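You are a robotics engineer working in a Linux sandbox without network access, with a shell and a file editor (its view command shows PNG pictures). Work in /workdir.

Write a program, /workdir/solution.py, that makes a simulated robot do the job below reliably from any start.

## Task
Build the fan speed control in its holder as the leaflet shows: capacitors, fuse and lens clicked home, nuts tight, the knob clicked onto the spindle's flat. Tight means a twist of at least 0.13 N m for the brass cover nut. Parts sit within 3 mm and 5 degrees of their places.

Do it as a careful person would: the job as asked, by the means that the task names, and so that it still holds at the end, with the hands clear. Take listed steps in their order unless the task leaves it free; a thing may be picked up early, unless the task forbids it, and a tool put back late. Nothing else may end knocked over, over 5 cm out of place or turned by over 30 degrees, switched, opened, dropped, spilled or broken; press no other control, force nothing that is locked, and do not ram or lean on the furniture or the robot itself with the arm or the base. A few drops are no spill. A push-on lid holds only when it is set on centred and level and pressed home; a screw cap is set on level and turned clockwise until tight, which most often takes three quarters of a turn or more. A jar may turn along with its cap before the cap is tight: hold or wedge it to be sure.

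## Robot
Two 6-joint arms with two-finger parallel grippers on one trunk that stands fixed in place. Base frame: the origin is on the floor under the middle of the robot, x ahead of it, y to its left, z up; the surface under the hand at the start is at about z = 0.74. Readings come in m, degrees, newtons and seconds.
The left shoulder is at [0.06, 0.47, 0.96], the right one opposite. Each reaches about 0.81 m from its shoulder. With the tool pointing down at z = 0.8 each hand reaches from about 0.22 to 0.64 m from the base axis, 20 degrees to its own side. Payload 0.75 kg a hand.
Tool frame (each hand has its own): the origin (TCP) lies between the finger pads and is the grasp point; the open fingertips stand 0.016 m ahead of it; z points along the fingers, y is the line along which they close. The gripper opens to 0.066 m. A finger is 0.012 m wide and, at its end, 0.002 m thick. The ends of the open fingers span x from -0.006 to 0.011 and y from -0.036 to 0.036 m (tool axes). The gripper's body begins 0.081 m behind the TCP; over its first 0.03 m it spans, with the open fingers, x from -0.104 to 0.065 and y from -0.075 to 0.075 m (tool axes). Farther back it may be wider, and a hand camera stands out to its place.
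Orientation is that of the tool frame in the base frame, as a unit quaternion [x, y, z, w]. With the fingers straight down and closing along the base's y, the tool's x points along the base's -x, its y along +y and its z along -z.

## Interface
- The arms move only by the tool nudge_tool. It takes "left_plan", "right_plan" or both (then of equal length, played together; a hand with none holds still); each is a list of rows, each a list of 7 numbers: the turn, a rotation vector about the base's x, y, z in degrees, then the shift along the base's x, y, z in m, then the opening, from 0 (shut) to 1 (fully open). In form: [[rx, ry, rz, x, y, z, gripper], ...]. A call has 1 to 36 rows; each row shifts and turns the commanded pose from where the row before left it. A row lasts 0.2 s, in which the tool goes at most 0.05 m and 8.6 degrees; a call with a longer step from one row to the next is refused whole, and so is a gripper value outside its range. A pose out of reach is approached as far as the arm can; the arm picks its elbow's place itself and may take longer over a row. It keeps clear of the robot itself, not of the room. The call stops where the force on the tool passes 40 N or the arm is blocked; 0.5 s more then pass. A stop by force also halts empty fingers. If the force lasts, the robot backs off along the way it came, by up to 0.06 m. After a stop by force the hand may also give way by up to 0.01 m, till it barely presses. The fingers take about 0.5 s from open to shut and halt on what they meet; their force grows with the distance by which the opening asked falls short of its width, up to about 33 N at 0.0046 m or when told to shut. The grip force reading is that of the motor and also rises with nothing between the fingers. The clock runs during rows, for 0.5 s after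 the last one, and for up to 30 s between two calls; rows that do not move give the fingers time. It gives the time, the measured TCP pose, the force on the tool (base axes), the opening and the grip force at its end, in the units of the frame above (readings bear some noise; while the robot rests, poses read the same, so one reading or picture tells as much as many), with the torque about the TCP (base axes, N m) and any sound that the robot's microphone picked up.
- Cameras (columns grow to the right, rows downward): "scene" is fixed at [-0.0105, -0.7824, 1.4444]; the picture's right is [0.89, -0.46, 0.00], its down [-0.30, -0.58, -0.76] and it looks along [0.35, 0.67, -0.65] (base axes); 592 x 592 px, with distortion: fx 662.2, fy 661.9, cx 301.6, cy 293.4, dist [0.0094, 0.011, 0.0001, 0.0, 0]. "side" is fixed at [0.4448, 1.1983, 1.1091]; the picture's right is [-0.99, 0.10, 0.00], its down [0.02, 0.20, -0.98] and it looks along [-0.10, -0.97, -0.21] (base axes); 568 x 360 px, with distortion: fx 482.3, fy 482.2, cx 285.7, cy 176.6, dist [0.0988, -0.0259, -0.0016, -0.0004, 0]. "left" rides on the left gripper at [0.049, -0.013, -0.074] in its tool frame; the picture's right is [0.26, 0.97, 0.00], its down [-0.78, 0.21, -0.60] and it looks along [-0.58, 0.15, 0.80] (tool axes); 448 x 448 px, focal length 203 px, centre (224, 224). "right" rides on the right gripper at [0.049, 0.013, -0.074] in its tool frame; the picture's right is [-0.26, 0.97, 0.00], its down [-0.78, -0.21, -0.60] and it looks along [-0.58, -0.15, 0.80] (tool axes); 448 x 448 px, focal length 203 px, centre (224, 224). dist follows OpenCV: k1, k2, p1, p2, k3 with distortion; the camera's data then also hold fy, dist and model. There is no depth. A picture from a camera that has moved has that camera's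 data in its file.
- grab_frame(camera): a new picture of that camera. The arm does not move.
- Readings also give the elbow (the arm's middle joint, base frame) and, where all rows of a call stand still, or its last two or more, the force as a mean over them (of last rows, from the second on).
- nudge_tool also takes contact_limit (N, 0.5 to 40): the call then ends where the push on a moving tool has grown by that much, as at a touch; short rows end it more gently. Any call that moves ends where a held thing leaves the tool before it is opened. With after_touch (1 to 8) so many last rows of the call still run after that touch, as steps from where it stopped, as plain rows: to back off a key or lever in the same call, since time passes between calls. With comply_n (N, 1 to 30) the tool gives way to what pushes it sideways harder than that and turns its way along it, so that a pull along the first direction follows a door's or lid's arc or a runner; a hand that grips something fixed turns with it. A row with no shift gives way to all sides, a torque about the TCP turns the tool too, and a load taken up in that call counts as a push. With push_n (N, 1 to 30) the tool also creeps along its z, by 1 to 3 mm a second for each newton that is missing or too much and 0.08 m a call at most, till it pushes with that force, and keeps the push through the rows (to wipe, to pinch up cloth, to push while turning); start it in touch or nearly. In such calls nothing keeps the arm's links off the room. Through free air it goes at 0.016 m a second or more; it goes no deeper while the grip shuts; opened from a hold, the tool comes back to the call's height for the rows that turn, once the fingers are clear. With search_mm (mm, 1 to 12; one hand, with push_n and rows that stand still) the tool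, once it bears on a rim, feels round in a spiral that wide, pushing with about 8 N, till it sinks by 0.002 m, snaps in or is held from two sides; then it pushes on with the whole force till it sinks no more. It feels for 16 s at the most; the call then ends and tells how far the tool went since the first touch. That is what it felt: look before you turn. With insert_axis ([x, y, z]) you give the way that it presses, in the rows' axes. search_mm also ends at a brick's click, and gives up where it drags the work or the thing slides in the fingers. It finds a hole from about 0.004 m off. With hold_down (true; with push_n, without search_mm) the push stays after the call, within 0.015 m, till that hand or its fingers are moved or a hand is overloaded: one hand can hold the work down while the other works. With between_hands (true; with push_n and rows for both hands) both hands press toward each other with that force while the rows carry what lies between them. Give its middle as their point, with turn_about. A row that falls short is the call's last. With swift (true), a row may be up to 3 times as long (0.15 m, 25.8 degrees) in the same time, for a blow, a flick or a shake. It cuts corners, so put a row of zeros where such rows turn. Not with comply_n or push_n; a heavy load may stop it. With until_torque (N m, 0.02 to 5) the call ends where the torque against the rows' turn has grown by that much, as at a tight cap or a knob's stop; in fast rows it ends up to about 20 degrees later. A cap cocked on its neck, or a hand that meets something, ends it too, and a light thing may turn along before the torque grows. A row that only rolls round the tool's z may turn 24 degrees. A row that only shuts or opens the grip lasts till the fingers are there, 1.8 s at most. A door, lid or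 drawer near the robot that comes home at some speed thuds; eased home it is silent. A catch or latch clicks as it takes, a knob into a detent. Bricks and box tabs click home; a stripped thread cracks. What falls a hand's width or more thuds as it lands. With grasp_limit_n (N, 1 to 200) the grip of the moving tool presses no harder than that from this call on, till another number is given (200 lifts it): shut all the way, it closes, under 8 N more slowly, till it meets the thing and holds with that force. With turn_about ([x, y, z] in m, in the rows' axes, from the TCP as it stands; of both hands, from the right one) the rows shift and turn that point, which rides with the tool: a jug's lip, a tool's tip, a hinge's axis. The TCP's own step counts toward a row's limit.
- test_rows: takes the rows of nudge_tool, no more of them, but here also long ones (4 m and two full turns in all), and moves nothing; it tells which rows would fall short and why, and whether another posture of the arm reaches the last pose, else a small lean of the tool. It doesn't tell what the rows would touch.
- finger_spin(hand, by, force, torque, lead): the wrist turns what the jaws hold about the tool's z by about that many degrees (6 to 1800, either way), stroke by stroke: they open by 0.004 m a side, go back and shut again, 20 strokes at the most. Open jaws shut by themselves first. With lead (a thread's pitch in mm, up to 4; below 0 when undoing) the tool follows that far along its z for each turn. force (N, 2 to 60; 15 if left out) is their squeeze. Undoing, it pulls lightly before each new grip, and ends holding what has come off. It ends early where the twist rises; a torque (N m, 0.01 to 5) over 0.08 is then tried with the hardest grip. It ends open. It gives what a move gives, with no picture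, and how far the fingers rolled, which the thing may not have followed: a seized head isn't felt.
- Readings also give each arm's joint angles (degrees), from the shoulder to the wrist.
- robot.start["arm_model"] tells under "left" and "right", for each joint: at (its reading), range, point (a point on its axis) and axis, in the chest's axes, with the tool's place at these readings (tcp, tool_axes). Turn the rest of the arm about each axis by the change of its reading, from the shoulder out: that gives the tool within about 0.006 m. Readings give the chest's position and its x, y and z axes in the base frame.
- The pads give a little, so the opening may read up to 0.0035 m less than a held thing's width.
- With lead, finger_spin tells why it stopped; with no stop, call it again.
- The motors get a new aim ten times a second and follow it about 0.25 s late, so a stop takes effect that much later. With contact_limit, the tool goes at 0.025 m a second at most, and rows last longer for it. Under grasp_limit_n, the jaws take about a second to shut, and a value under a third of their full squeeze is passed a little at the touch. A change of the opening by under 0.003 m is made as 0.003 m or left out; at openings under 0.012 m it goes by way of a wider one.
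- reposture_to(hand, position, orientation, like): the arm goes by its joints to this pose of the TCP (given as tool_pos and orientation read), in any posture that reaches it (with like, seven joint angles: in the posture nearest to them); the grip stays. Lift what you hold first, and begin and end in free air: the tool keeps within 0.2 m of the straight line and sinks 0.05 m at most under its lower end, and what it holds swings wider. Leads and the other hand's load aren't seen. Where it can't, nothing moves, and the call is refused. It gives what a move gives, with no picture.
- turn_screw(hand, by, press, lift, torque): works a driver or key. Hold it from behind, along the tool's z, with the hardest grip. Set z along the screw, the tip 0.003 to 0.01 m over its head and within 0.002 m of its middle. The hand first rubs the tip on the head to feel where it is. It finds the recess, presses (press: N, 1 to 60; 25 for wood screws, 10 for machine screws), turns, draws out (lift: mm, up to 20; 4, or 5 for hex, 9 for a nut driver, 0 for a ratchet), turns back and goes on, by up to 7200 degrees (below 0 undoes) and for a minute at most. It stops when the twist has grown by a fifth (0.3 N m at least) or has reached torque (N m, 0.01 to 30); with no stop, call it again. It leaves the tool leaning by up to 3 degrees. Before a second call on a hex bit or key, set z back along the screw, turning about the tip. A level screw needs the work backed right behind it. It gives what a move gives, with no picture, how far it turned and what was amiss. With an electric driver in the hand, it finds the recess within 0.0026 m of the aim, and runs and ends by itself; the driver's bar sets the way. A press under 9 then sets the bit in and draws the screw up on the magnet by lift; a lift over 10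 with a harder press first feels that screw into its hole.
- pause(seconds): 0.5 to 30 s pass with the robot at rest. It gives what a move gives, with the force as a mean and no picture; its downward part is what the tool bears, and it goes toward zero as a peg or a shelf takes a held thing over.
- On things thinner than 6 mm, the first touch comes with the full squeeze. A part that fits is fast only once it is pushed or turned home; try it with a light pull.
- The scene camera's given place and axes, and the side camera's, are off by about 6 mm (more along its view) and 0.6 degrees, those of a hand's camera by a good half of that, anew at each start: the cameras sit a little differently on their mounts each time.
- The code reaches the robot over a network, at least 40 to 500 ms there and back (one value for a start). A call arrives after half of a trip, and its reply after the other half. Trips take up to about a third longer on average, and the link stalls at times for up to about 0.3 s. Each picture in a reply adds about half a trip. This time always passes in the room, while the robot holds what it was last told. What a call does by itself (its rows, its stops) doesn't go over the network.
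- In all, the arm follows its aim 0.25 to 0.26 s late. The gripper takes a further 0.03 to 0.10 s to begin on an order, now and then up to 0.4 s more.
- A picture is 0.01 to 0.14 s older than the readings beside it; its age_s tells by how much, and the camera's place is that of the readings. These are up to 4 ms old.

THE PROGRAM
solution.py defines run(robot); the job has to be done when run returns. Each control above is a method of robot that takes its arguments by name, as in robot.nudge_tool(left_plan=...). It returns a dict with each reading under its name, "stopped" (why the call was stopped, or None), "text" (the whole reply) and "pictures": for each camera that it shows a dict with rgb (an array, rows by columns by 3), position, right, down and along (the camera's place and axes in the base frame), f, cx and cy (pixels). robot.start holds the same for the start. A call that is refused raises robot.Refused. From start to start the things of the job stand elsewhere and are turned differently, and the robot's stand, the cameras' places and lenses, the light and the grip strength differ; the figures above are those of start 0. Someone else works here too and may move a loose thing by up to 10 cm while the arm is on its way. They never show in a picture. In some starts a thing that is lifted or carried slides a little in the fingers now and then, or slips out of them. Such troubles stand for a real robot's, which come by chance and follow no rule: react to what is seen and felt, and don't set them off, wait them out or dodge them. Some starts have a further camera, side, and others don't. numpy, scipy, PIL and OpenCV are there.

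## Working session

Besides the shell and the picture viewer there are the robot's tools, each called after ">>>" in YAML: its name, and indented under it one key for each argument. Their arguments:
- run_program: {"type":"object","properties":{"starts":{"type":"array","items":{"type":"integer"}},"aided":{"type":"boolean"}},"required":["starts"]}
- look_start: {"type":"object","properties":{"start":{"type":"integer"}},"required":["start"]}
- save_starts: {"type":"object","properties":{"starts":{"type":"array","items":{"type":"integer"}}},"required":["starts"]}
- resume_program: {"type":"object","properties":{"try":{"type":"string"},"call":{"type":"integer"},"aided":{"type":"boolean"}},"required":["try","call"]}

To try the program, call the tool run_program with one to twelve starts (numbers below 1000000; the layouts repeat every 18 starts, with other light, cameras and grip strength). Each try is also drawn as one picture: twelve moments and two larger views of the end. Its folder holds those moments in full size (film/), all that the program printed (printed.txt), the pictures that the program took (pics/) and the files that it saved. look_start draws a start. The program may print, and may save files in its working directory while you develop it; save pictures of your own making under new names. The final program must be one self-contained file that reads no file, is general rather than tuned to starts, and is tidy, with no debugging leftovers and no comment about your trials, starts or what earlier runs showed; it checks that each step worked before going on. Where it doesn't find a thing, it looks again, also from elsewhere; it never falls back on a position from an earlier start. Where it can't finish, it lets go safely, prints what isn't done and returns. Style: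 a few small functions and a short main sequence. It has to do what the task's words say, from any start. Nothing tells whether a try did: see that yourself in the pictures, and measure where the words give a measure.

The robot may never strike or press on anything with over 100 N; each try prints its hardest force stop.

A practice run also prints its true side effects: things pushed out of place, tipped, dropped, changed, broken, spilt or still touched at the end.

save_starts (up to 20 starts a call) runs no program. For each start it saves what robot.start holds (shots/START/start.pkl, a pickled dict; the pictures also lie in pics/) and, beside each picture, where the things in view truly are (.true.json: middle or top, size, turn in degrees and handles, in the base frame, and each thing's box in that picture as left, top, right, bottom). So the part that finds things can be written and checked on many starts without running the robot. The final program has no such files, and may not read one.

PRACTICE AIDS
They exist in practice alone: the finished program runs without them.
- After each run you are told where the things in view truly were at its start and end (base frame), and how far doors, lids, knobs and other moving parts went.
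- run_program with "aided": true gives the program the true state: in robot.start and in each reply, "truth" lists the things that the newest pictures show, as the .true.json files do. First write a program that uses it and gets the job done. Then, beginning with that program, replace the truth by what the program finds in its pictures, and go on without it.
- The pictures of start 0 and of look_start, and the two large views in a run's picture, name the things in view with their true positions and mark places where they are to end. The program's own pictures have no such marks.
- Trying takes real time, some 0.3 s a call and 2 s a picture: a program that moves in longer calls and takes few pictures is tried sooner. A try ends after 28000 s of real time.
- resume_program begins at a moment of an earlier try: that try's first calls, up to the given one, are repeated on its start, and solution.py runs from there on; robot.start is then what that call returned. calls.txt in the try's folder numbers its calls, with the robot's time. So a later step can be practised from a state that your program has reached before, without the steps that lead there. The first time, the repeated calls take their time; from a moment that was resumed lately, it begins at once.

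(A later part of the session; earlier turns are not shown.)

>>> run_program:
  starts: [0,1,3,4,8,12,13,16]
  aided: true

```text
start 0: the program ran to its end; ended at 2230 s after 861 calls; force stops 0; side effects: none; picture: runs/017_start0/film.png
truly, at the start (base frame, m): white contact disc middle [0.331, 0.109, 0.744], turned 63.0 degrees; wiper spindle middle [0.313, -0.277, 0.781], turned 120.0 degrees; pressure spring middle [0.466, -0.449, 0.748], turned -44.0 degrees; cream cover middle [0.468, 0.299, 0.763], turned 19.0 degrees; red film capacitor middle [0.258, -0.293, 0.745], turned 155.0 degrees; yellow film capacitor middle [0.296, -0.087, 0.746], turned 49.0 degrees; blue film capacitor middle [0.323, -0.168, 0.747], turned 113.0 degrees; porcelain fuse carrier middle [0.412, -0.508, 0.746], turned -106.0 degrees; brass cover nut middle [0.293, -0.433, 0.749], turned -112.0 degrees; brass cover nut middle [0.445, -0.26, 0.749], turned 38.0 degrees; red lamp lens middle [0.486, -0.341, 0.747], turned -94.0 degrees; black pointer knob middle [0.339, -0.477, 0.756], turned -93.0 degrees; speed control base middle [0.415, -0.07, 0.779], turned -90.0 degrees; speed control leaflet middle [0.567, -0.07, 0.887], turned -88.0 degrees; speed control parts board middle [0.368, -0.339, 0.751], turned -80.0 degrees
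truly, at the end (base frame, m): white contact disc middle [0.415, -0.108, 0.764], turned -91.0 degrees; wiper spindle middle [0.422, -0.108, 0.791], turned -91.0 degrees; cream cover middle [0.468, 0.299, 0.763], turned 19.0 degrees; red film capacitor middle [0.386, -0.028, 0.773], turned 90.0 degrees; yellow film capacitor middle [0.414, -0.028, 0.775], turned 90.0 degrees; blue film capacitor middle [0.443, -0.028, 0.776], turned 90.0 degrees; porcelain fuse carrier middle [0.414, 0.001, 0.775], turned 90.0 degrees; brass cover nut middle [0.293, -0.433, 0.749], turned -112.0 degrees; brass cover nut middle [0.445, -0.26, 0.749], turned 38.0 degrees; red lamp lens middle [0.486, -0.341, 0.747], turned -94.0 degrees; black pointer knob middle [0.339, -0.477, 0.756], turned -93.0 degrees; speed control parts board middle [0.367, -0.338, 0.751], turned -79.0 degrees; motor parts board middle [0.335, 0.745, 0.752], turned -90.0 degrees; light switch rocker middle [0.636, -0.55, 1.193], turned to 7.0 degrees (shut -7.0, open 7.0)
truly, parts that move: light switch rocker turns from -7 (shut) to 7 (open) degrees: 7 at the start, 7 to 7 on the way, 7 at the end

start 1: the program ran to its end; ended at 1661 s after 635 calls; force stops 0; side effects: none; picture: runs/017_start1/film.png
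truly, at the start (base frame, m): white contact disc middle [0.439, 0.241, 0.744], turned -16.0 degrees; wiper spindle middle [0.545, -0.19, 0.781], turned 72.0 degrees; pressure spring middle [0.624, -0.107, 0.746], turned -4.0 degrees; cream cover middle [0.582, 0.271, 0.763], turned -92.0 degrees; red film capacitor middle [0.433, -0.307, 0.745], turned 79.0 degrees; yellow film capacitor middle [0.444, 0.071, 0.746], turned 56.0 degrees; blue film capacitor middle [0.417, -0.264, 0.747], turned -14.0 degrees; porcelain fuse carrier middle [0.437, -0.212, 0.746], turned -61.0 degrees; brass cover nut middle [0.638, -0.337, 0.749], turned -51.0 degrees; brass cover nut middle [0.637, -0.219, 0.749], turned -147.0 degrees; red lamp lens middle [0.682, -0.303, 0.747], turned -85.0 degrees; black pointer knob middle [0.463, -0.011, 0.749], turned 153.0 degrees; speed control base middle [0.565, 0.03, 0.779], turned -90.0 degrees; speed control parts board middle [0.54, -0.235, 0.751], turned -90.0 degrees; speed control leaflet middle [0.721, 0.03, 0.887], turned -90.0 degrees
truly, at the end (base frame, m): white contact disc middle [0.566, -0.008, 0.764], turned -90.0 degrees; wiper spindle middle [0.445, 0.25, 0.745], turned -30.0 degrees; pressure spring middle [0.624, -0.107, 0.746], turned -4.0 degrees; cream cover middle [0.582, 0.271, 0.763], turned -92.0 degrees; red film capacitor middle [0.536, 0.072, 0.773], turned 90.0 degrees; yellow film capacitor middle [0.564, 0.073, 0.775], turned 90.0 degrees; blue film capacitor middle [0.593, 0.073, 0.776], turned 90.0 degrees; porcelain fuse carrier middle [0.564, 0.101, 0.775], turned 90.0 degrees; brass cover nut middle [0.638, -0.337, 0.749], turned -51.0 degrees; brass cover nut middle [0.637, -0.219, 0.749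], turned -147.0 degrees; red lamp lens middle [0.682, -0.303, 0.747], turned -85.0 degrees; black pointer knob middle [0.463, -0.011, 0.749], turned 153.0 degrees; speed control parts board middle [0.54, -0.235, 0.751], turned -90.0 degrees

start 3: the program ran to its end; ended at 2129 s after 913 calls; force stops 0; side effects: none; picture: runs/017_start3/film.png
truly, at the start (base frame, m): white contact disc middle [0.284, -0.045, 0.744], turned 137.0 degrees; wiper spindle middle [0.523, -0.414, 0.769], turned 38.0 degrees; pressure spring middle [0.325, -0.123, 0.748], turned 165.0 degrees; cream cover middle [0.368, 0.162, 0.763], turned -53.0 degrees; red film capacitor middle [0.269, -0.45, 0.745], turned 115.0 degrees; yellow film capacitor middle [0.278, -0.085, 0.751], turned 40.0 degrees; blue film capacitor middle [0.328, -0.066, 0.749], turned -118.0 degrees; porcelain fuse carrier middle [0.464, -0.484, 0.746], turned -90.0 degrees; brass cover nut middle [0.385, -0.192, 0.749], turned -1.0 degrees; brass cover nut middle [0.308, -0.327, 0.752], turned 178.0 degrees; red lamp lens middle [0.465, -0.265, 0.759], turned -85.0 degrees; black pointer knob middle [0.397, -0.31, 0.761], turned 0.0 degrees; speed control leaflet middle [0.565, -0.077, 0.887], turned -90.0 degrees; speed control base middle [0.415, -0.07, 0.779], turned -90.0 degrees; speed control parts board middle [0.404, -0.32, 0.751], turned -87.0 degrees; light switch rocker middle [0.636, -0.55, 1.193], turned to 7.0 degrees (shut -7.0, open 7.0)
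truly, at the end (base frame, m): white contact disc middle [0.416, -0.108, 0.764], turned -89.0 degrees; cream cover middle [0.368, 0.162, 0.763], turned -53.0 degrees; yellow film capacitor middle [0.414, -0.028, 0.775], turned -89.0 degrees; blue film capacitor middle [0.443, -0.028, 0.776], turned 91.0 degrees; brass cover nut middle [0.385, -0.192, 0.749], turned -1.0 degrees; brass cover nut middle [0.308, -0.327, 0.752], turned 178.0 degrees; red lamp lens middle [0.465, -0.265, 0.759], turned -85.0 degrees; black pointer knob middle [0.397, -0.31, 0.761], turned 0.0 degrees; speed control parts board middle [0.404, -0.32, 0.751], turned -87.0 degrees; light switch rocker middle [0.636, -0.55, 1.193], turned to 7.0 degrees (shut -7.0, open 7.0); motor parts board middle [0.335, 0.745, 0.752], turned -90.0 degrees
truly, parts that move: light switch rocker turns from -7 (shut) to 7 (open) degrees: 7 at the start, 7 to 7 on the way, 7 at the end

start 4: the program ran to its end; ended at 2759 s after 951 calls; force stops 19, the hardest at 44 N; side effects: rg cover is still touched; rg nut is still touched; picture: runs/017_start4/film.png
truly, at the start (base frame, m): white contact disc middle [0.405, 0.188, 0.744], turned 25.0 degrees; wiper spindle middle [0.463, -0.379, 0.769], turned 55.0 degrees; pressure spring middle [0.454, -0.239, 0.76], turned 132.0 degrees; cream cover middle [0.46, 0.36, 0.763], turned -35.0 degrees; red film capacitor middle [0.476, 0.199, 0.745], turned -49.0 degrees; yellow film capacitor middle [0.551, -0.237, 0.746], turned 6.0 degrees; blue film capacitor middle [0.325, -0.137, 0.747], turned -38.0 degrees; porcelain fuse carrier middle [0.52, -0.103, 0.747], turned 38.0 degrees; brass cover nut middle [0.402, -0.09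, 0.749], turned -51.0 degrees; brass cover nut middle [0.55, -0.174, 0.749], turned -170.0 degrees; red lamp lens middle [0.375, -0.041, 0.747], turned -94.0 degrees; black pointer knob middle [0.333, -0.295, 0.749], turned 60.0 degrees; speed control base middle [0.465, 0.03, 0.779], turned -90.0 degrees; speed control parts board middle [0.44, -0.235, 0.751], turned -90.0 degrees; speed control leaflet middle [0.621, 0.03, 0.887], turned -90.0 degrees
truly, at the end (base frame, m): white contact disc middle [0.422, 0.107, 0.772], turned -76.0 degrees; wiper spindle middle [0.426, 0.111, 0.799], turned -74.0 degrees; cream cover middle [0.409, 0.145, 0.787], turned -72.0 degrees; red film capacitor middle [0.37, 0.176, 0.77], turned 107.0 degrees; yellow film capacitor middle [0.397, 0.183, 0.773], turned 107.0 degrees; blue film capacitor middle [0.424, 0.193, 0.777], turned 107.0 degrees; porcelain fuse carrier middle [0.389, 0.211, 0.77], turned 107.0 degrees; brass cover nut middle [0.362, 0.141, 0.808], turned 62.0 degrees; brass cover nut middle [0.55, -0.174, 0.749], turned -170.0 degrees; red lamp lens middle [0.375, -0.041, 0.747], turned -94.0 degrees; black pointer knob middle [0.333, -0.295, 0.749], turned 60.0 degrees; speed control base middle [0.409, 0.144, 0.783], turned -73.0 degrees; speed control leaflet middle [0.621, 0.03, 0.887], turned -90.0 degrees; speed control parts board middle [0.44, -0.235, 0.751], turned -90.0 degrees
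truly, parts that move: light switch rocker turns from -7 (shut) to 7 (open) degrees: 7 at the start, 7 to 7 on the way, 7 at the end

start 8: the program ran to its end; ended at 2683 s after 989 calls; force stops 22, the hardest at 44 N; side effects: rg cover is still touched; rg nut is still touched; picture: runs/017_start8/film.png
truly, at the start (base frame, m): white contact disc middle [0.34, -0.151, 0.744], turned 52.0 degrees; wiper spindle middle [0.465, -0.186, 0.769], turned -143.0 degrees; pressure spring middle [0.324, -0.394, 0.746], turned 102.0 degrees; cream cover middle [0.401, 0.223, 0.763], turned 64.0 degrees; red film capacitor middle [0.424, -0.467, 0.757], turned 153.0 degrees; yellow film capacitor middle [0.331, -0.239, 0.746], turned -10.0 degrees; blue film capacitor middle [0.432, -0.508, 0.747], turned 36.0 degrees; porcelain fuse carrier middle [0.359, -0.424, 0.758], turned -142.0 degrees; brass cover nut middle [0.557, -0.447, 0.749], turned -142.0 degrees; brass cover nut middle [0.407, -0.332, 0.761], turned 89.0 degrees; red lamp lens middle [0.328, -0.166, 0.756], turned -27.0 degrees; black pointer knob middle [0.569, -0.39, 0.749], turned 101.0 degrees; speed control base middle [0.465, -0.07, 0.779], turned -90.0 degrees; speed control parts board middle [0.418, -0.366, 0.751], turned -78.0 degrees; speed control leaflet middle [0.621, -0.08, 0.887], turned -89.0 degrees
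truly, at the end (base frame, m): white contact disc middle [0.311, -0.199, 0.768], turned -121.0 degrees; wiper spindle middle [0.316, -0.203, 0.794], turned -121.0 degrees; pressure spring middle [0.309, -0.199, 0.79], turned 123.0 degrees; cream cover middle [0.329, -0.167, 0.788], turned -121.0 degrees; red film capacitor middle [0.327, -0.116, 0.777], turned 59.0 degrees; yellow film capacitor middle [0.351, -0.13, 0.78], turned -121.0 degrees; blue film capacitor middle [0.376, -0.145, 0.782], turned 59.0 degrees; porcelain fuse carrier middle [0.367, -0.106, 0.78], turned 59.0 degrees; brass cover nut middle [0.295, -0.137, 0.812], turned -148.0 degrees; brass cover nut middle [0.37, -0.182, 0.818], turned 61.0 degrees; red lamp lens middle [0.323, -0.229, 0.747], turned -31.0 degrees; black pointer knob middle [0.569, -0.39, 0.749], turned 101.0 degrees; speed control base middle [0.33, -0.167, 0.784], turned -121.0 degrees; speed control parts board middle [0.418, -0.366, 0.751], turned -78.0 degrees; speed control leaflet middle [0.622, -0.08, 0.887], turned -89.0 degrees; motor parts board middle [0.385, 0.745, 0.752], turned -90.0 degrees

start 12: the program ran to its end; ended at 3912 s after 1336 calls; force stops 0; side effects: none; picture: runs/017_start12/film.png
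truly, at the start (base frame, m): white contact disc middle [0.46, 0.182, 0.744], turned -179.0 degrees; wiper spindle middle [0.585, -0.507, 0.769], turned 148.0 degrees; pressure spring middle [0.505, -0.274, 0.76], turned 90.0 degrees; cream cover middle [0.574, 0.199, 0.763], turned -96.0 degrees; red film capacitor middle [0.443, -0.414, 0.745], turned -72.0 degrees; yellow film capacitor middle [0.468, -0.526, 0.746], turned -130.0 degrees; blue film capacitor middle [0.426, -0.153, 0.747], turned 86.0 degrees; porcelain fuse carrier middle [0.46, -0.461, 0.755], turned -172.0 degrees; brass cover nut middle [0.438, -0.363, 0.749], turned -22.0 degrees; brass cover nut middle [0.595, -0.295, 0.761], turned 131.0 degrees; red lamp lens middle [0.606, -0.191, 0.747], turned -4.0 degrees; black pointer knob middle [0.665, -0.336, 0.749], turned -60.0 degrees; speed control base middle [0.565, -0.07, 0.779], turned -90.0 degrees; speed control parts board middle [0.53, -0.378, 0.751], turned -82.0 degrees; speed control leaflet middle [0.724, -0.086, 0.887], turned -90.0 degrees
truly, at the end (base frame, m): white contact disc middle [0.564, -0.109, 0.764], turned -88.0 degrees; wiper spindle middle [0.571, -0.109, 0.791], turned -95.0 degrees; pressure spring middle [0.564, -0.109, 0.786], turned 2.0 degrees; cream cover middle [0.564, -0.07, 0.783], turned -90.0 degrees; red film capacitor middle [0.535, -0.029, 0.773], turned 90.0 degrees; yellow film capacitor middle [0.563, -0.029, 0.775], turned -90.0 degrees; blue film capacitor middle [0.592, -0.029, 0.776], turned 90.0 degrees; porcelain fuse carrier middle [0.564, 0.0, 0.775], turned 90.0 degrees; brass cover nut middle [0.52, -0.063, 0.81], turned 114.0 degrees; brass cover nut middle [0.595, -0.295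, 0.761], turned 131.0 degrees; red lamp lens middle [0.606, -0.191, 0.747], turned -4.0 degrees; black pointer knob middle [0.665, -0.336, 0.749], turned -60.0 degrees; speed control parts board middle [0.53, -0.378, 0.751], turned -82.0 degrees
truly, parts that move: light switch rocker turns from -7 (shut) to 7 (open) degrees: 7 at the start, 7 to 7 on the way, 7 at the end

start 13: the program ran to its end; ended at 912 s after 359 calls; force stops 0; side effects: none; picture: runs/017_start13/film.png
truly, at the start (base frame, m): white contact disc middle [0.44, -0.001, 0.744], turned 162.0 degrees; wiper spindle middle [0.48, -0.114, 0.769], turned 151.0 degrees; pressure spring middle [0.65, -0.426, 0.748], turned -120.0 degrees; cream cover middle [0.522, 0.265, 0.763], turned 158.0 degrees; red film capacitor middle [0.669, -0.31, 0.745], turned 115.0 degrees; yellow film capacitor middle [0.41, -0.099, 0.746], turned 49.0 degrees; blue film capacitor middle [0.525, -0.362, 0.759], turned 134.0 degrees; porcelain fuse carrier middle [0.429, -0.352, 0.746], turned -170.0 degrees; brass cover nut middle [0.642, -0.372, 0.749], turned 84.0 degrees; brass cover nut middle [0.414, -0.294, 0.749], turned -145.0 degrees; red lamp lens middle [0.478, -0.276, 0.759], turned 61.0 degrees; black pointer knob middle [0.57, -0.141, 0.749], turned 166.0 degrees; speed control parts board middle [0.54, -0.285, 0.751], turned -90.0 degrees; speed control base middle [0.565, -0.02, 0.779], turned -90.0 degrees; speed control leaflet middle [0.723, 0.065, 0.887], turned -91.0 degrees
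truly, at the end (base frame, m): white contact disc middle [0.44, -0.001, 0.744], turned 162.0 degrees; wiper spindle middle [0.48, -0.114, 0.769], turned 151.0 degrees; pressure spring middle [0.65, -0.426, 0.748], turned -120.0 degrees; cream cover middle [0.522, 0.265, 0.763], turned 158.0 degrees; red film capacitor middle [0.669, -0.31, 0.745], turned 115.0 degrees; yellow film capacitor middle [0.41, -0.099, 0.746], turned 49.0 degrees; blue film capacitor middle [0.516, -0.457, 0.747], turned 134.0 degrees; porcelain fuse carrier middle [0.429, -0.352, 0.746], turned -170.0 degrees; brass cover nut middle [0.642, -0.372, 0.749], turned 84.0 degrees; brass cover nut middle [0.414, -0.294, 0.749], turned -145.0 degrees; red lamp lens middle [0.478, -0.276, 0.759], turned 61.0 degrees; black pointer knob middle [0.57, -0.141, 0.749], turned 166.0 degrees; speed control parts board middle [0.54, -0.285, 0.751], turned -90.0 degrees
truly, parts that move: light switch rocker turns from -7 (shut) to 7 (open) degrees: 7 at the start, 7 to 7 on the way, 7 at the end

start 16: the program ran to its end; ended at 3272 s after 1125 calls; force stops 0; side effects: none; picture: runs/017_start16/film.png
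truly, at the start (base frame, m): white contact disc middle [0.389, 0.274, 0.744], turned -104.0 degrees; wiper spindle middle [0.414, -0.109, 0.745], turned 69.0 degrees; pressure spring middle [0.501, -0.336, 0.76], turned 157.0 degrees; cream cover middle [0.515, 0.264, 0.763], turned 83.0 degrees; red film capacitor middle [0.503, -0.453, 0.745], turned 27.0 degrees; yellow film capacitor middle [0.364, 0.037, 0.746], turned -46.0 degrees; blue film capacitor middle [0.508, -0.139, 0.747], turned -7.0 degrees; porcelain fuse carrier middle [0.554, -0.276, 0.759], turned -8.0 degrees; brass cover nut middle [0.422, -0.01, 0.749], turned -177.0 degrees; brass cover nut middle [0.61, -0.402, 0.749], turned -109.0 degrees; red lamp lens middle [0.391, -0.365, 0.747], turned -14.0 degrees; black pointer knob middle [0.575, -0.194, 0.756], turned -135.0 degrees; speed control base middle [0.515, -0.02, 0.779], turned -90.0 degrees; speed control parts board middle [0.49, -0.285, 0.751], turned -90.0 degrees; speed control leaflet middle [0.671, -0.02, 0.887], turned -90.0 degrees
truly, at the end (base frame, m): white contact disc middle [0.514, -0.059, 0.764], turned -89.0 degrees; wiper spindle middle [0.521, -0.055, 0.791], turned -65.0 degrees; pressure spring middle [0.515, -0.058, 0.786], turned -45.0 degrees; cream cover middle [0.515, -0.02, 0.783], turned -90.0 degrees; red film capacitor middle [0.486, 0.021, 0.773], turned 90.0 degrees; yellow film capacitor middle [0.514, 0.021, 0.775], turned -90.0 degrees; blue film capacitor middle [0.543, 0.022, 0.776], turned 90.0 degrees; porcelain fuse carrier middle [0.514, 0.051, 0.775], turned 90.0 degrees; brass cover nut middle [0.471, -0.012, 0.81], turned 59.0 degrees; brass cover nut middle [0.61, -0.402, 0.749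], turned -109.0 degrees; red lamp lens middle [0.391, -0.365, 0.747], turned -14.0 degrees; black pointer knob middle [0.575, -0.194, 0.756], turned -137.0 degrees; speed control parts board middle [0.489, -0.283, 0.751], turned -90.0 degrees
```

```bash
cd /workdir; for k in 0 1 3 4 8 12 13 16; do echo "== $k"; grep -E "SETBACK|CK.*(done|known)|^real|Trace|Error" runs/017_start$k/printed.txt | cut -c1-110 | awk '{printf "%s; ", $0} END {print ""}' | sed 's/  */ /g; s/capacitor/cap/g; s/SETBACK the/!/g; s/CK //g'; done
```

```text
== 0
 197 80 known; 390 132 done blue cap; 726 234 done yellow cap; 747 SETBAno free way for the right arm; 946 295 done red cap; 1141 356 done fuse; 1242 393 done contact disc; 1335 429 done spindle; 1436 ! spring does not sit right; 1548 ! spring is not to be seen; 1611 ! spring is not to be seen; 1679 ! spring is not to be seen; 1746 ! spring is not to be seen; 1811 ! spring is not to be seen; 1878 ! spring is not to be seen; 1947 ! spring is not to be seen; 2014 ! spring is not to be seen; 2082 ! spring is not to be seen; 2149 ! spring is not to be seen; 2214 ! spring is not to be seen; real 2664.60582113266 cpu 545.739532238; 746.6 ('SETBACK', 'no free way for the right arm'); 1436.1 ('SETBACK', 'the spring does not sit right'); 1547.5 ('SETBACK', 'the spring is not to be seen'); 1610.6 ('SETBACK', 'the spring is not to be seen'); 1679.3 ('SETBACK', 'the spring is not to be seen'); 1745.8 ('SETBACK', 'the spring is not to be seen'); 1810.7 ('SETBACK', 'the spring is not to be seen'); 1878.5 ('SETBACK', 'the spring is not to be seen'); 1946.9 ('SETBACK', 'the spring is not to be seen'); 2014.4 ('SETBACK', 'the spring is not to be seen'); 2081.8 ('SETBACK', 'the spring is not to be seen'); 2149.3 ('SETBACK', 'the spring is not to be seen');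 2214.5 ('SETBACK', 'the spring is not to be seen'); 
== 1
 168 79 known; 380 140 done blue cap; 560 198 done yellow cap; 731 260 done red cap; 927 328 done fuse; 1003 360 done contact disc; real 2045.5546753406525 cpu 338.561143699; 
== 3
 174 78 known; 374 132 done blue cap; 538 185 done yellow cap; 618 216 done red cap; 956 ! fuse does not go home; 1195 415 done fuse; 1285 450 done contact disc; 1376 485 done spindle; 1486 ! spring does not sit right; 1566 ! spring is not to be seen; 1618 ! spring is not to be seen; 1670 ! spring is not to be seen; 1723 ! spring is not to be seen; 1789 ! spring is not to be seen; 1853 ! spring is not to be seen; 1908 ! spring is not to be seen; 1960 ! spring is not to be seen; 2013 ! spring is not to be seen; 2066 ! spring is not to be seen; 2118 ! spring is not to be seen; real 2787.614221096039 cpu 480.802873723; 956.3 ('SETBACK', 'the fuse does not go home'); 1485.8 ('SETBACK', 'the spring does not sit right'); 1565.8 ('SETBACK', 'the spring is not to be seen'); 1617.8 ('SETBACK', 'the spring is not to be seen'); 1670.3 ('SETBACK', 'the spring is not to be seen'); 1723.2 ('SETBACK', 'the spring is not to be seen'); 1789.0 ('SETBACK', 'the spring is not to be seen'); 1853.3 ('SETBACK', 'the spring is not to be seen'); 1908.1 ('SETBACK', 'the spring is not to be seen'); 1960.5 ('SETBACK', 'the spring is not to be seen'); 2013.1 ('SETBACK', 'the spring is not to be seen'); 2065.8 ('SETBACK', 'the spring is not to be seen'); 2118.1 ('SETBACK', 'the spring is not to be seen'); 
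== 4
 180 78 known; 362 132 done blue cap; 546 186 done yellow cap; 677 231 done red cap; 877 297 done fuse; 918 ! fingers missed the contact disc; 948 ! fingers missed the contact disc; 983 ! fingers missed the contact disc; 1073 375 done contact disc; 1164 410 done spindle; 1261 446 done spring; 1357 483 done cover; 1812 ! left arm met with trouble: stopped in row 16 (left hand): the held thing left the tool; the ; 1909 ! left arm met with trouble: stopped in row 36 (left hand): the held thing left the tool; the ; 2015 ! left arm met with trouble: stopped in row 18 (left hand): the force on the tool passed its l; 2289 ! left arm met with trouble: stopped in row 23 (left hand): the held thing left the tool; the ; 2401 ! left arm met with trouble: stopped in row 17 (left hand): the force on the tool passed its l; 2635 ! near nut does not show on its stud; 2682 ! near nut has turned in the fingers; 2692 ! left arm met with trouble: stopped in row 4 (left hand): the force on the tool passed its li; 2697 ! left arm met with trouble: stopped in row 5 (left hand): the force on the tool passed its li; 2701 ! left arm met with trouble: stopped in row 5 (left hand): the force on the tool passed its li; 2705 ! left arm met with trouble: stopped in row 5 (left hand): the force on the tool passed its li; 2709 ! left arm met with trouble: stopped in row 5 (left hand): the force on the tool passed its li; 2713 ! left arm met with trouble: stopped in row 5 (left hand): the force on the tool passed its li; 2717 ! left arm met with trouble: stopped in row 5 (left hand): the force on the tool passed its li; 2721 ! left arm met with trouble: stopped in row 5 (left hand): the force on the tool passed its li; 2726 ! left arm met with trouble: stopped in row 5 (left hand): the force on the tool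 passed its li; 2730 ! left arm met with trouble: stopped in row 5 (left hand): the force on the tool passed its li; 2734 ! left arm met with trouble: stopped in row 5 (left hand): the force on the tool passed its li; 2738 ! left arm met with trouble: stopped in row 5 (left hand): the force on the tool passed its li; 2742 ! left arm met with trouble: stopped in row 5 (left hand): the force on the tool passed its li; 2746 ! left arm met with trouble: stopped in row 5 (left hand): the force on the tool passed its li; 2751 ! left arm met with trouble: stopped in row 5 (left hand): the force on the tool passed its li; 2755 ! left arm met with trouble: stopped in row 5 (left hand): the force on the tool passed its li; 2759 ! left arm met with trouble: stopped in row 5 (left hand): the force on the tool passed its li; real 4090.9413545131683 cpu 367.6707731; 917.9 ('SETBACK', 'the fingers missed the contact disc'); 948.3 ('SETBACK', 'the fingers missed the contact disc'); 983.1 ('SETBACK', 'the fingers missed the contact disc'); 1812.2 ('SETBACK', 'the left arm met with trouble: stopped in row 16 (left hand): the held thing left the tool; 1909.1 ('SETBACK', 'the left arm met with trouble: stopped in row 36 (left hand): the held thing left the tool; 2014.7 ('SETBACK', 'the left arm met with trouble: stopped in row 18 (left hand): the force on the tool passed; 2288.8 ('SETBACK', 'the left arm met with trouble: stopped in row 23 (left hand): the held thing left the tool; 2401.4 ('SETBACK', 'the left arm met with trouble: stopped in row 17 (left hand): the force on the tool passed; 2634.6 ('SETBACK', 'the near nut does not show on its stud'); 2682.4 ('SETBACK', 'the near nut has turned in the fingers'); 2692.4 ('SETBACK', 'the left arm met with trouble: stopped in row 4 (left hand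): the force on the tool passed ; 2696.6 ('SETBACK', 'the left arm met with trouble: stopped in row 5 (left hand): the force on the tool passed ; 2700.9 ('SETBACK', 'the left arm met with trouble: stopped in row 5 (left hand): the force on the tool passed ; 2705.0 ('SETBACK', 'the left arm met with trouble: stopped in row 5 (left hand): the force on the tool passed ; 2709.0 ('SETBACK', 'the left arm met with trouble: stopped in row 5 (left hand): the force on the tool passed ; 2713.3 ('SETBACK', 'the left arm met with trouble: stopped in row 5 (left hand): the force on the tool passed ; 2717.4 ('SETBACK', 'the left arm met with trouble: stopped in row 5 (left hand): the force on the tool passed ; 2721.4 ('SETBACK', 'the left arm met with trouble: stopped in row 5 (left hand): the force on the tool passed ; 2725.5 ('SETBACK', 'the left arm met with trouble: stopped in row 5 (left hand): the force on the tool passed ; 2729.7 ('SETBACK', 'the left arm met with trouble: stopped in row 5 (left hand): the force on the tool passed ; 2733.8 ('SETBACK', 'the left arm met with trouble: stopped in row 5 (left hand): the force on the tool passed ; 2737.8 ('SETBACK', 'the left arm met with trouble: stopped in row 5 (left hand): the force on the tool passed ; 2742.0 ('SETBACK', 'the left arm met with trouble: stopped in row 5 (left hand): the force on the tool passed ; 2746.3 ('SETBACK', 'the left arm met with trouble: stopped in row 5 (left hand): the force on the tool passed ; 2750.7 ('SETBACK', 'the left arm met with trouble: stopped in row 5 (left hand): the force on the tool passed ; 2755.0 ('SETBACK', 'the left arm met with trouble: stopped in row 5 (left hand): the force on the tool passed ; 2758.9 ('SETBACK', 'the left arm met with trouble: stopped in row 5 (left hand): the force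 on the tool passed ; 
== 8
 179 78 known; 285 109 done blue cap; 711 ! yellow cap does not go home; 816 286 done yellow cap; 932 326 done red cap; 1070 378 done fuse; 1219 440 done contact disc; 1292 474 done spindle; 1378 509 done spring; 1534 569 done cover; 2042 743 done near nut; 2293 ! far nut does not show on its stud; 2599 ! far nut does not go home; 2608 ! right arm met with trouble: stopped in row 6 (right hand): the force on the tool passed its ; 2612 ! right arm met with trouble: stopped in row 5 (right hand): the force on the tool passed its ; 2616 ! right arm met with trouble: stopped in row 5 (right hand): the force on the tool passed its ; 2620 ! right arm met with trouble: stopped in row 4 (right hand): the force on the tool passed its ; 2623 ! right arm met with trouble: stopped in row 4 (right hand): the force on the tool passed its ; 2627 ! right arm met with trouble: stopped in row 4 (right hand): the force on the tool passed its ; 2630 ! right arm met with trouble: stopped in row 4 (right hand): the force on the tool passed its ; 2634 ! right arm met with trouble: stopped in row 4 (right hand): the force on the tool passed its ; 2637 ! right arm met with trouble: stopped in row 4 (right hand): the force on the tool passed its ; 2641 ! right arm met with trouble: stopped in row 4 (right hand): the force on the tool passed its ; 2644 ! right arm met with trouble: stopped in row 4 (right hand): the force on the tool passed its ; 2648 ! right arm met with trouble: stopped in row 4 (right hand): the force on the tool passed its ; 2652 ! right arm met with trouble: stopped in row 4 (right hand): the force on the tool passed its ; 2655 ! right arm met with trouble: stopped in row 4 (right hand): the force on the tool passed its ; 2659 ! right arm met with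 trouble: stopped in row 4 (right hand): the force on the tool passed its ; 2662 ! right arm met with trouble: stopped in row 4 (right hand): the force on the tool passed its ; 2666 ! right arm met with trouble: stopped in row 4 (right hand): the force on the tool passed its ; 2669 ! right arm met with trouble: stopped in row 4 (right hand): the force on the tool passed its ; 2673 ! right arm met with trouble: stopped in row 4 (right hand): the force on the tool passed its ; 2676 ! right arm met with trouble: stopped in row 4 (right hand): the force on the tool passed its ; 2680 ! right arm met with trouble: stopped in row 4 (right hand): the force on the tool passed its ; 2683 ! right arm met with trouble: stopped in row 4 (right hand): the force on the tool passed its ; real 4160.15580701828 cpu 386.933048867; 711.4 ('SETBACK', 'the yellow cap does not go home'); 2293.2 ('SETBACK', 'the far nut does not show on its stud'); 2598.8 ('SETBACK', 'the far nut does not go home'); 2608.3 ('SETBACK', 'the right arm met with trouble: stopped in row 6 (right hand): the force on the tool passe; 2612.0 ('SETBACK', 'the right arm met with trouble: stopped in row 5 (right hand): the force on the tool passe; 2615.9 ('SETBACK', 'the right arm met with trouble: stopped in row 5 (right hand): the force on the tool passe; 2619.5 ('SETBACK', 'the right arm met with trouble: stopped in row 4 (right hand): the force on the tool passe; 2623.2 ('SETBACK', 'the right arm met with trouble: stopped in row 4 (right hand): the force on the tool passe; 2626.7 ('SETBACK', 'the right arm met with trouble: stopped in row 4 (right hand): the force on the tool passe; 2630.3 ('SETBACK', 'the right arm met with trouble: stopped in row 4 (right hand): the force on the tool passe; 2633.7 ('SETBACK', 'the right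 arm met with trouble: stopped in row 4 (right hand): the force on the tool passe; 2637.2 ('SETBACK', 'the right arm met with trouble: stopped in row 4 (right hand): the force on the tool passe; 2640.9 ('SETBACK', 'the right arm met with trouble: stopped in row 4 (right hand): the force on the tool passe; 2644.4 ('SETBACK', 'the right arm met with trouble: stopped in row 4 (right hand): the force on the tool passe; 2648.1 ('SETBACK', 'the right arm met with trouble: stopped in row 4 (right hand): the force on the tool passe; 2651.7 ('SETBACK', 'the right arm met with trouble: stopped in row 4 (right hand): the force on the tool passe; 2655.1 ('SETBACK', 'the right arm met with trouble: stopped in row 4 (right hand): the force on the tool passe; 2658.6 ('SETBACK', 'the right arm met with trouble: stopped in row 4 (right hand): the force on the tool passe; 2662.3 ('SETBACK', 'the right arm met with trouble: stopped in row 4 (right hand): the force on the tool passe; 2665.8 ('SETBACK', 'the right arm met with trouble: stopped in row 4 (right hand): the force on the tool passe; 2669.1 ('SETBACK', 'the right arm met with trouble: stopped in row 4 (right hand): the force on the tool passe; 2672.7 ('SETBACK', 'the right arm met with trouble: stopped in row 4 (right hand): the force on the tool passe; 2676.0 ('SETBACK', 'the right arm met with trouble: stopped in row 4 (right hand): the force on the tool passe; 2679.5 ('SETBACK', 'the right arm met with trouble: stopped in row 4 (right hand): the force on the tool passe; 2683.0 ('SETBACK', 'the right arm met with trouble: stopped in row 4 (right hand): the force on the tool passe; 
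== 12
 178 84 known; 370 139 done blue cap; 403 ! yellow cap is not where it was; 448 ! fingers missed the yellow cap; 790 ! yellow cap does not go home; 913 325 done yellow cap; 996 355 done red cap; 1363 480 done fuse; 1538 541 done contact disc; 1647 578 done spindle; 1752 616 done spring; 2022 717 done cover; 2489 ! right arm met with trouble: stopped in row 17 (right hand): the held thing left the tool; th; 2626 ! right arm met with trouble: stopped in row 32 (right hand): the held thing left the tool; th; 2750 ! right arm met with trouble: stopped in row 15 (right hand): the held thing left the tool; th; 2862 ! right arm met with trouble: stopped in row 19 (right hand): the held thing left the tool; th; 2949 ! right arm met with trouble: stopped in row 35 (right hand): the held thing left the tool; th; 3091 ! right arm met with trouble: stopped in row 18 (right hand): the held thing left the tool; th; 3233 ! right arm met with trouble: stopped in row 30 (right hand): the held thing left the tool; th; 3347 ! right arm met with trouble: stopped in row 27 (right hand): the held thing left the tool; th; 3481 ! right arm met with trouble: stopped in row 10 (right hand): the held thing left the tool; th; 3627 ! right arm met with trouble: stopped in row 16 (right hand): the held thing left the tool; th; 3756 ! right arm met with trouble: stopped in row 23 (right hand): the held thing left the tool; th; 3903 ! right arm met with trouble: stopped in row 24 (right hand): the held thing left the tool; th; real 5490.478400468826 cpu 426.694509538; 403.2 ('SETBACK', 'the yellow cap is not where it was'); 447.5 ('SETBACK', 'the fingers missed the yellow cap'); 790.2 ('SETBACK', 'the yellow cap does not go home'); 2489.2 ('SETBACK', 'the right arm met with trouble: stopped in row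 17 (right hand): the held thing left the to; 2626.0 ('SETBACK', 'the right arm met with trouble: stopped in row 32 (right hand): the held thing left the to; 2750.0 ('SETBACK', 'the right arm met with trouble: stopped in row 15 (right hand): the held thing left the to; 2861.5 ('SETBACK', 'the right arm met with trouble: stopped in row 19 (right hand): the held thing left the to; 2948.8 ('SETBACK', 'the right arm met with trouble: stopped in row 35 (right hand): the held thing left the to; 3091.0 ('SETBACK', 'the right arm met with trouble: stopped in row 18 (right hand): the held thing left the to; 3232.9 ('SETBACK', 'the right arm met with trouble: stopped in row 30 (right hand): the held thing left the to; 3347.3 ('SETBACK', 'the right arm met with trouble: stopped in row 27 (right hand): the held thing left the to; 3481.3 ('SETBACK', 'the right arm met with trouble: stopped in row 10 (right hand): the held thing left the to; 3626.9 ('SETBACK', 'the right arm met with trouble: stopped in row 16 (right hand): the held thing left the to; 3756.0 ('SETBACK', 'the right arm met with trouble: stopped in row 23 (right hand): the held thing left the to; 3903.1 ('SETBACK', 'the right arm met with trouble: stopped in row 24 (right hand): the held thing left the to; 
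== 13
 168 80 known; real 1320.7416558265686 cpu 269.560392231; 
== 16
 182 79 known; 404 141 done blue cap; 589 198 done yellow cap; 672 230 done red cap; 901 309 done fuse; 1003 344 done contact disc; 1094 378 done spindle; 1190 415 done spring; 1245 ! left arm met with trouble: stopped in row 8 (left hand): the held thing left the tool; the c; 1423 499 done cover; 1970 ! right arm met with trouble: stopped in row 19 (right hand): the held thing left the tool; th; 2131 ! right arm met with trouble: stopped in row 20 (right hand): the held thing left the tool; th; 2251 ! right arm met with trouble: stopped in row 23 (right hand): the held thing left the tool; th; 2385 ! right arm met with trouble: stopped in row 11 (right hand): the held thing left the tool; th; 2524 ! right arm met with trouble: stopped in row 25 (right hand): the held thing left the tool; th; 2622 ! right arm met with trouble: stopped in row 36 (right hand): the held thing left the tool; th; 2696 ! right arm met with trouble: stopped in row 18 (right hand): the held thing left the tool; th; 2868 ! right arm met with trouble: stopped in row 20 (right hand): the held thing left the tool; th; 2991 ! right arm met with trouble: stopped in row 16 (right hand): the held thing left the tool; th; 3146 ! right arm met with trouble: stopped in row 29 (right hand): the held thing left the tool; th; 3262 ! right arm met with trouble: stopped in row 11 (right hand): the held thing left the tool; th; real 4568.416633844376 cpu 430.713932469; 1245.0 ('SETBACK', 'the left arm met with trouble: stopped in row 8 (left hand): the held thing left the tool;; 1969.9 ('SETBACK', 'the right arm met with trouble: stopped in row 19 (right hand): the held thing left the to; 2130.6 ('SETBACK', 'the right arm met with trouble: stopped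 in row 20 (right hand): the held thing left the to; 2250.7 ('SETBACK', 'the right arm met with trouble: stopped in row 23 (right hand): the held thing left the to; 2384.8 ('SETBACK', 'the right arm met with trouble: stopped in row 11 (right hand): the held thing left the to; 2524.0 ('SETBACK', 'the right arm met with trouble: stopped in row 25 (right hand): the held thing left the to; 2621.6 ('SETBACK', 'the right arm met with trouble: stopped in row 36 (right hand): the held thing left the to; 2696.5 ('SETBACK', 'the right arm met with trouble: stopped in row 18 (right hand): the held thing left the to; 2867.5 ('SETBACK', 'the right arm met with trouble: stopped in row 20 (right hand): the held thing left the to; 2990.9 ('SETBACK', 'the right arm met with trouble: stopped in row 16 (right hand): the held thing left the to; 3146.2 ('SETBACK', 'the right arm met with trouble: stopped in row 29 (right hand): the held thing left the to; 3262.4 ('SETBACK', 'the right arm met with trouble: stopped in row 11 (right hand): the held thing left the to; 
```

```bash
cd /workdir && w() { awk -v a=$2 -v b=$3 '$1+0>=a && $1+0<=b' runs/017_start$1/printed.txt | grep -v -E "stroke|assembly" | cut -c1-${4:-170} | sed 's/  */ /g'; }; echo "== 0"; w 0 1335 1550; echo "== 3"; w 3 1376 1570
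```

```text
== 0
 1335 placed spindle [0.71 0.7 0.7 ] [ 0.21 -0.03 1.9 -0.23 0.78 0.04] ([0.423, -0.108, 0.791], -90.0, 0)
 1335 off spindle 0.61 1.8 0.81
 1335 CK 429 done spindle
 1348 inspect spring 3 0.6 0.48
 1348 off spring 345.68 -37.72 0.15
 1348 carry spring right 12.6 h115 t15 top h105 t15 top True
 1365 approach spring 0.55 [-1.32 0.11 -0.03 -0. 0. -0.01]
 1382 gripped 11.2 12.6
 1385 load spring 1 [0.33 0.48 0.61] [ 0.44 -0.23 0.21 0. 0. 0.02]
 1390 load spring 0 [0.62 0.55 0.66] [ 0. -0. 0. 0. 0. 0.]
 1402 load spring 0 [0.52 0.59 0.66] [0. 0. 0. 0. 0. 0.]
 1408 peck [0. 0.] [-1.84 -0.55 36.94 -0.26 0.17 0.03] [1.3 0.7 2. ]
 1410 lowered 12.1 30.62 [1.2 0.3 2.2]
 1413 lowered 19.2 23.94 [1. 1.2 1.8]
 1415 lowered 26.3 17.33 [1.2 1.3 3.5]
 1417 lowered 33.4 10.04 [2.3 0.5 3.4]
 1419 lowered 40.5 3.94 [ 0.6 -0.4 3.4]
 1422 lowered 45.1 1.47 [ 1.4 -0.1 7.4]
 1424 press 5 1.49 [-1.3 -1.2 6.6]
 1436 placed spring [0.67 0.52 0.39] [-0.01 -0.15 2.76 1.89 -0.21 0. ] ([0.415, -0.108, 0.786], -54.0, 0)
 1436 off spring 0.41 2.76 1.9
 1436 SETBACK the spring does not sit right
 1436 CK 466 setback
 1454 inspect spring 3 0.67 -0.1
 1468 find spring [(0.4, 0.18)]
 1488 inspect spring 3 0.28 -0.04
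 1548 find spring []
 1548 SETBACK the spring is not to be seen
 1548 CK 519 setback
1436.1 ('SETBACK', 'the spring does not sit right')
1547.5 ('SETBACK', 'the spring is not to be seen')
== 3
 1376 placed spindle [0.75 0.75 0.75] [ 0.43 0.09 1.48 0.09 0.21 -0.35] ([0.423, -0.108, 0.791], -90.0, 0)
 1376 off spindle 0.54 1.45 0.42
 1376 CK 485 done spindle
 1391 inspect spring 3 0.45 0.44
 1391 off spring 91.05 -37.23 0.02
 1391 carry spring right 12.6 h-47 t22 top h121 t23 top True
 1416 approach spring 0.58 [ 0.4 -0.79 -0.02 0. -0. 0.01]
 1431 gripped 11.5 12.6
 1434 load spring 1 [0.32 0.45 0.49] [-0.81 -0.29 -0.38 -0.15 0. -0.05]
 1446 load spring 0 [0.56 0.58 0.64] [-0. -0. -0. -0. 0. -0.]
 1456 load spring 0 [0.55 0.62 0.63] [-0. -0. -0. -0. 0. -0.]
 1462 peck [0. 0.] [-0.38 -1.02 36.99 -0.22 0.04 0.21] [1.2 0.4 2.8]
 1464 lowered 12.1 30.6 [2.6 0. 1.3]
 1466 lowered 19.2 22.69 [ 0.6 -0.6 1.9]
 1468 lowered 26.3 16.32 [ 1. -0.1 2.6]
 1470 lowered 33.4 9.31 [0.7 0.4 2. ]
 1472 lowered 40.5 1.68 [1.1 1.3 2.8]
 1474 lowered 45.1 1.4 [ 2. -0.3 6.5]
 1476 press 5 1.43 [-2. -2.1 10.3]
 1486 placed spring [0.62 0.47 0.41] [-0.8 0.38 3.89 2.3 0.67 -0.1 ] ([0.415, -0.108, 0.786], -29.0, 0)
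 1486 off spring 0.71 3.88 2.39
 1486 SETBACK the spring does not sit right
 1486 CK 524 setback
 1500 inspect spring 3 0.65 -0.08
 1513 find spring []
 1566 find spring []
 1566 SETBACK the spring is not to be seen
 1566 CK 571 setback
1485.8 ('SETBACK', 'the spring does not sit right')
1565.8 ('SETBACK', 'the spring is not to be seen')
```

```bash
cd /workdir && w() { awk -v a=$2 -v b=$3 '$1+0>=a && $1+0<=b' runs/017_start$1/printed.txt | grep -v -E "stroke|assembly" | cut -c1-${4:-170} | sed 's/  */ /g'; }; echo "== 1"; w 1 1003 1250;  echo "== 13"; w 13 168 330; grep -h " placed " runs/017*/printed.txt | sed 's/  */ /g' | sort -k3,3
```

```text
== 1
 1003 placed contact disc [0.82 0.83 0.69] [ 1.15 -0.1 0.9 -0.63 -0.46 -0.28] ([0.566, -0.008, 0.764], -90.0, 0)
 1003 off contact disc 1.12 0.9 0.83
 1003 CK 360 done contact disc
 1023 inspect spindle 3 0.72 0.36
 1023 off spindle 183.77 -10.03 162.24
 1023 carry spindle right 5.8 h88 t60 low h-22 t36 top False
 1032 approach spindle 0.68 [-0.05 0.37 0. -0. 0.02 0.74]
 1044 gripped 4.6 5.8
 1047 load spindle 1 [0.49 0.57 0.57] [-0.17 -0.4 -0.09 0.19 0. -0.46]
 1064 put [ 0.65 1.5 0.09 0.28 -0.12 0.02]
 1081 inspect spindle 3 0.61 0.43
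 1081 off spindle 133.86 -45.82 138.94
 1081 carry spindle left 5.8 h-28 t22 top h-103 t22 top False
 1101 approach spindle 0.71 [-0.33 -0.89 -0.02 0. 0. 0.05]
 1120 gripped 4.6 5.8
 1122 load spindle 1 [0.49 0.77 0.76] [ 0.97 0.06 0.49 0.06 0. -0.16]
 1151 put [ 1.06 0.25 -0.36 0.14 0.24 0.29]
 1165 inspect spindle 3 0.68 0.47
 1165 off spindle 285.21 -45.56 173.2
 1165 carry spindle left 5.8 h165 t5 top h163 t5 top False
 1174 approach spindle 0.65 [ 0.4 0.21 -0.05 -0.01 0. 0.35]
 1193 gripped 4.6 5.8
 1195 load spindle 1 [0.52 0.65 0.67] [-0.9 0.04 -0.45 -0.01 -0. 0.13]
 1207 put [ 0.37 0.81 -0.54 0.32 -0.63 -0.53]
 1221 inspect spindle 3 0.69 0.48
 1221 off spindle 285.34 -45.64 172.18
 1221 carry spindle left 5.8 h166 t5 top h163 t5 top False
 1230 approach spindle 0.62 [-0.02 0.2 -0.06 -0.01 -0. 0.49]
 1239 gripped 4.6 5.8
 1241 load spindle 1 [0.63 0.68 0.68] [-0.23 0.05 -0.11 -0.01 0. 0.09]
== 13
 168 find cover [(0.78, 0.69)]
 168 find contact disc [(0.76, 1.08)]
 168 find knob [(0.63, 0.52)]
 168 find blue capacitor [(0.63, 0.51)]
 168 find yellow capacitor [(0.65, 0.81)]
 168 find red capacitor [(0.66, 0.83)]
 168 find fuse [(0.63, 0.78)]
 168 find near nut [(0.6, 0.54), (0.63, 0.67)]
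 168 find far nut [(0.6, 0.54)]
 168 find spindle [(0.65, 0.6)]
 168 find lens [(0.63, 0.49)]
 168 find spring [(0.54, 0.53)]
 168 CK 80 known
 217 inspect blue capacitor 3 0.68 0.77
 217 aside blue capacitor right 33.6 h-12 t0 low
 231 approach blue capacitor 0.67 [-0.5 0.06 0.01 -0. -0. -0.19]
 250 gripped 32.9 33.6
 253 load blue capacitor 1 [0.16 0.44 0.48] [-1.6 0.09 -0.75 -0.04 0. -0.1 ]
 269 put [-0.98 0.3 0.57 0.24 -0.09 0.18]
 284 inspect blue capacitor 3 0.66 0.91
 284 aside blue capacitor right 33.6 h-135 t7 top
 295 approach blue capacitor 0.66 [-0.34 -0.32 0.11 0.01 -0.01 0.18]
 314 gripped 32.9 33.6
 317 load blue capacitor 1 [0.36 0.52 0.6 ] [-0.78 0.13 -0.37 -0.13 -0. -0.17]
 1003 placed contact disc [0.8 0.8 0.73] [ 0.69 -0.73 0.89 -1.19 -0.8 -0.09] ([0.515, -0.059, 0.764], -90.0, 0)
 1003 placed contact disc [0.82 0.83 0.69] [ 1.15 -0.1 0.9 -0.63 -0.46 -0.28] ([0.566, -0.008, 0.764], -90.0, 0)
 1073 placed contact disc [0.87 0.87 0.84] [ 0.19 -0.75 0.95 -0.22 -0.74 -1.44] ([0.464, -0.008, 0.764], -91.0, 0)
 1219 placed contact disc [0.82 0.82 0.82] [-0.07 0.16 1.01 0.14 0.56 -0.16] ([0.465, -0.107, 0.764], -90.0, 0)
 1242 placed contact disc [0.76 0.76 0.76] [ 0.84 -0.02 0.47 0.32 0.85 -0.53] ([0.416, -0.108, 0.764], -90.0, 0)
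 1285 placed contact disc [0.86 0.86 0.86] [ 0.66 -0.46 1.56 -0.43 -0.06 0.23] ([0.416, -0.109, 0.764], -89.0, 0)
 1538 placed contact disc [0.85 0.85 0.85] [ 0.76 -0.05 1.25 -0.29 -0.56 0.96] ([0.565, -0.108, 0.764], -89.0, 0)
 1357 placed cover [0.75 0.75 0.24] [ 0.35 0.18 0.05 -0.66 0.35 0.58] ([0.465, 0.03, 0.783], -90.0, 0)
 1423 placed cover [0.79 0.44 0.23] [ 0.01 0.63 -0.13 0.18 -0.25 0.11] ([0.514, -0.02, 0.783], -90.0, 0)
 1534 placed cover [0.76 0.76 0.21] [-0.9 -0.6 0.32 -0.41 0.01 -0.09] ([0.464, -0.071, 0.783], -90.0, 0)
 2022 placed cover [0.72 0.72 0.18] [ 0.9 0.55 1. -0.7 0.16 0.4 ] ([0.566, -0.069, 0.783], -89.0, 0)
 2126 placed far nut [0.54 0.54 0.54] [-0.09 0.45 4.62 -0.73 0.51 0.19] ([0.509, -0.063, 0.815], -165.0, 0)
 1447 placed near nut [0.64 0.64 0.64] [-0.57 0.73 4.5 0.25 0.21 0. ] ([0.422, 0.038, 0.815], -175.0, 0)
 1640 placed near nut [0.68 0.68 0.69] [ 0.64 0.13 5.19 0.06 0.33 -0.22] ([0.47, -0.012, 0.815], 123.0, 0)
 1687 placed near nut [0.6 0.6 0.59] [ 0.68 -0.04 4.88 -1.38 0.65 -0.12] ([0.421, -0.062, 0.815], -75.0, 0)
 2104 placed near nut [0.69 0.69 0.69] [-0.59 0.18 4.54 0.18 -0.25 0.03] ([0.522, -0.062, 0.815], -177.0, 0)
 1094 placed spindle [0.66 0.66 0.41] [ 0.01 -0.12 2.09 0.28 -0.03 -3.23] ([0.521, -0.055, 0.791], -62.0, 0)
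 1164 placed spindle [0.69 0.69 0.7 ] [ 0.14 -0.14 1.86 -0.07 0.22 0.33] ([0.472, -0.007, 0.791], -90.0, 0)
 1292 placed spindle [0.63 0.64 0.6 ] [-0.07 0.31 1.69 0.2 0.8 1.9 ] ([0.472, -0.108, 0.791], -87.0, 0)
 1335 placed spindle [0.71 0.7 0.7 ] [ 0.21 -0.03 1.9 -0.23 0.78 0.04] ([0.423, -0.108, 0.791], -90.0, 0)
 1376 placed spindle [0.75 0.75 0.75] [ 0.43 0.09 1.48 0.09 0.21 -0.35] ([0.423, -0.108, 0.791], -90.0, 0)
 1647 placed spindle [0.72 0.72 0.72] [-0.14 -0.02 1.71 0.13 0.35 -0.62] ([0.571, -0.109, 0.791], -91.0, 0)
 1190 placed spring [0.68 0.47 0.36] [ 2.04 0.03 1.56 1.47 -0.33 0.12] ([0.515, -0.059, 0.786], -41.0, 0)
 1261 placed spring [0.75 0.43 0.37] [ 0.32 0.4 0.23 0.17 -0.4 -0.38] ([0.464, -0.008, 0.786], -179.0, 0)
 1378 placed spring [0.66 0.53 0.35] [ 0.09 0.71 -0.11 1.52 1. -0.2 ] ([0.465, -0.108, 0.786], 154.0, 180)
 1436 placed spring [0.67 0.52 0.39] [-0.01 -0.15 2.76 1.89 -0.21 0. ] ([0.415, -0.108, 0.786], -54.0, 0)
 1486 placed spring [0.62 0.47 0.41] [-0.8 0.38 3.89 2.3 0.67 -0.1 ] ([0.415, -0.108, 0.786], -29.0, 0)
 1752 placed spring [0.69 0.4 0.37] [ 0.68 -0.35 0.25 1.31 -1.71 -0.12] ([0.564, -0.109, 0.786], 6.0, 0)
```

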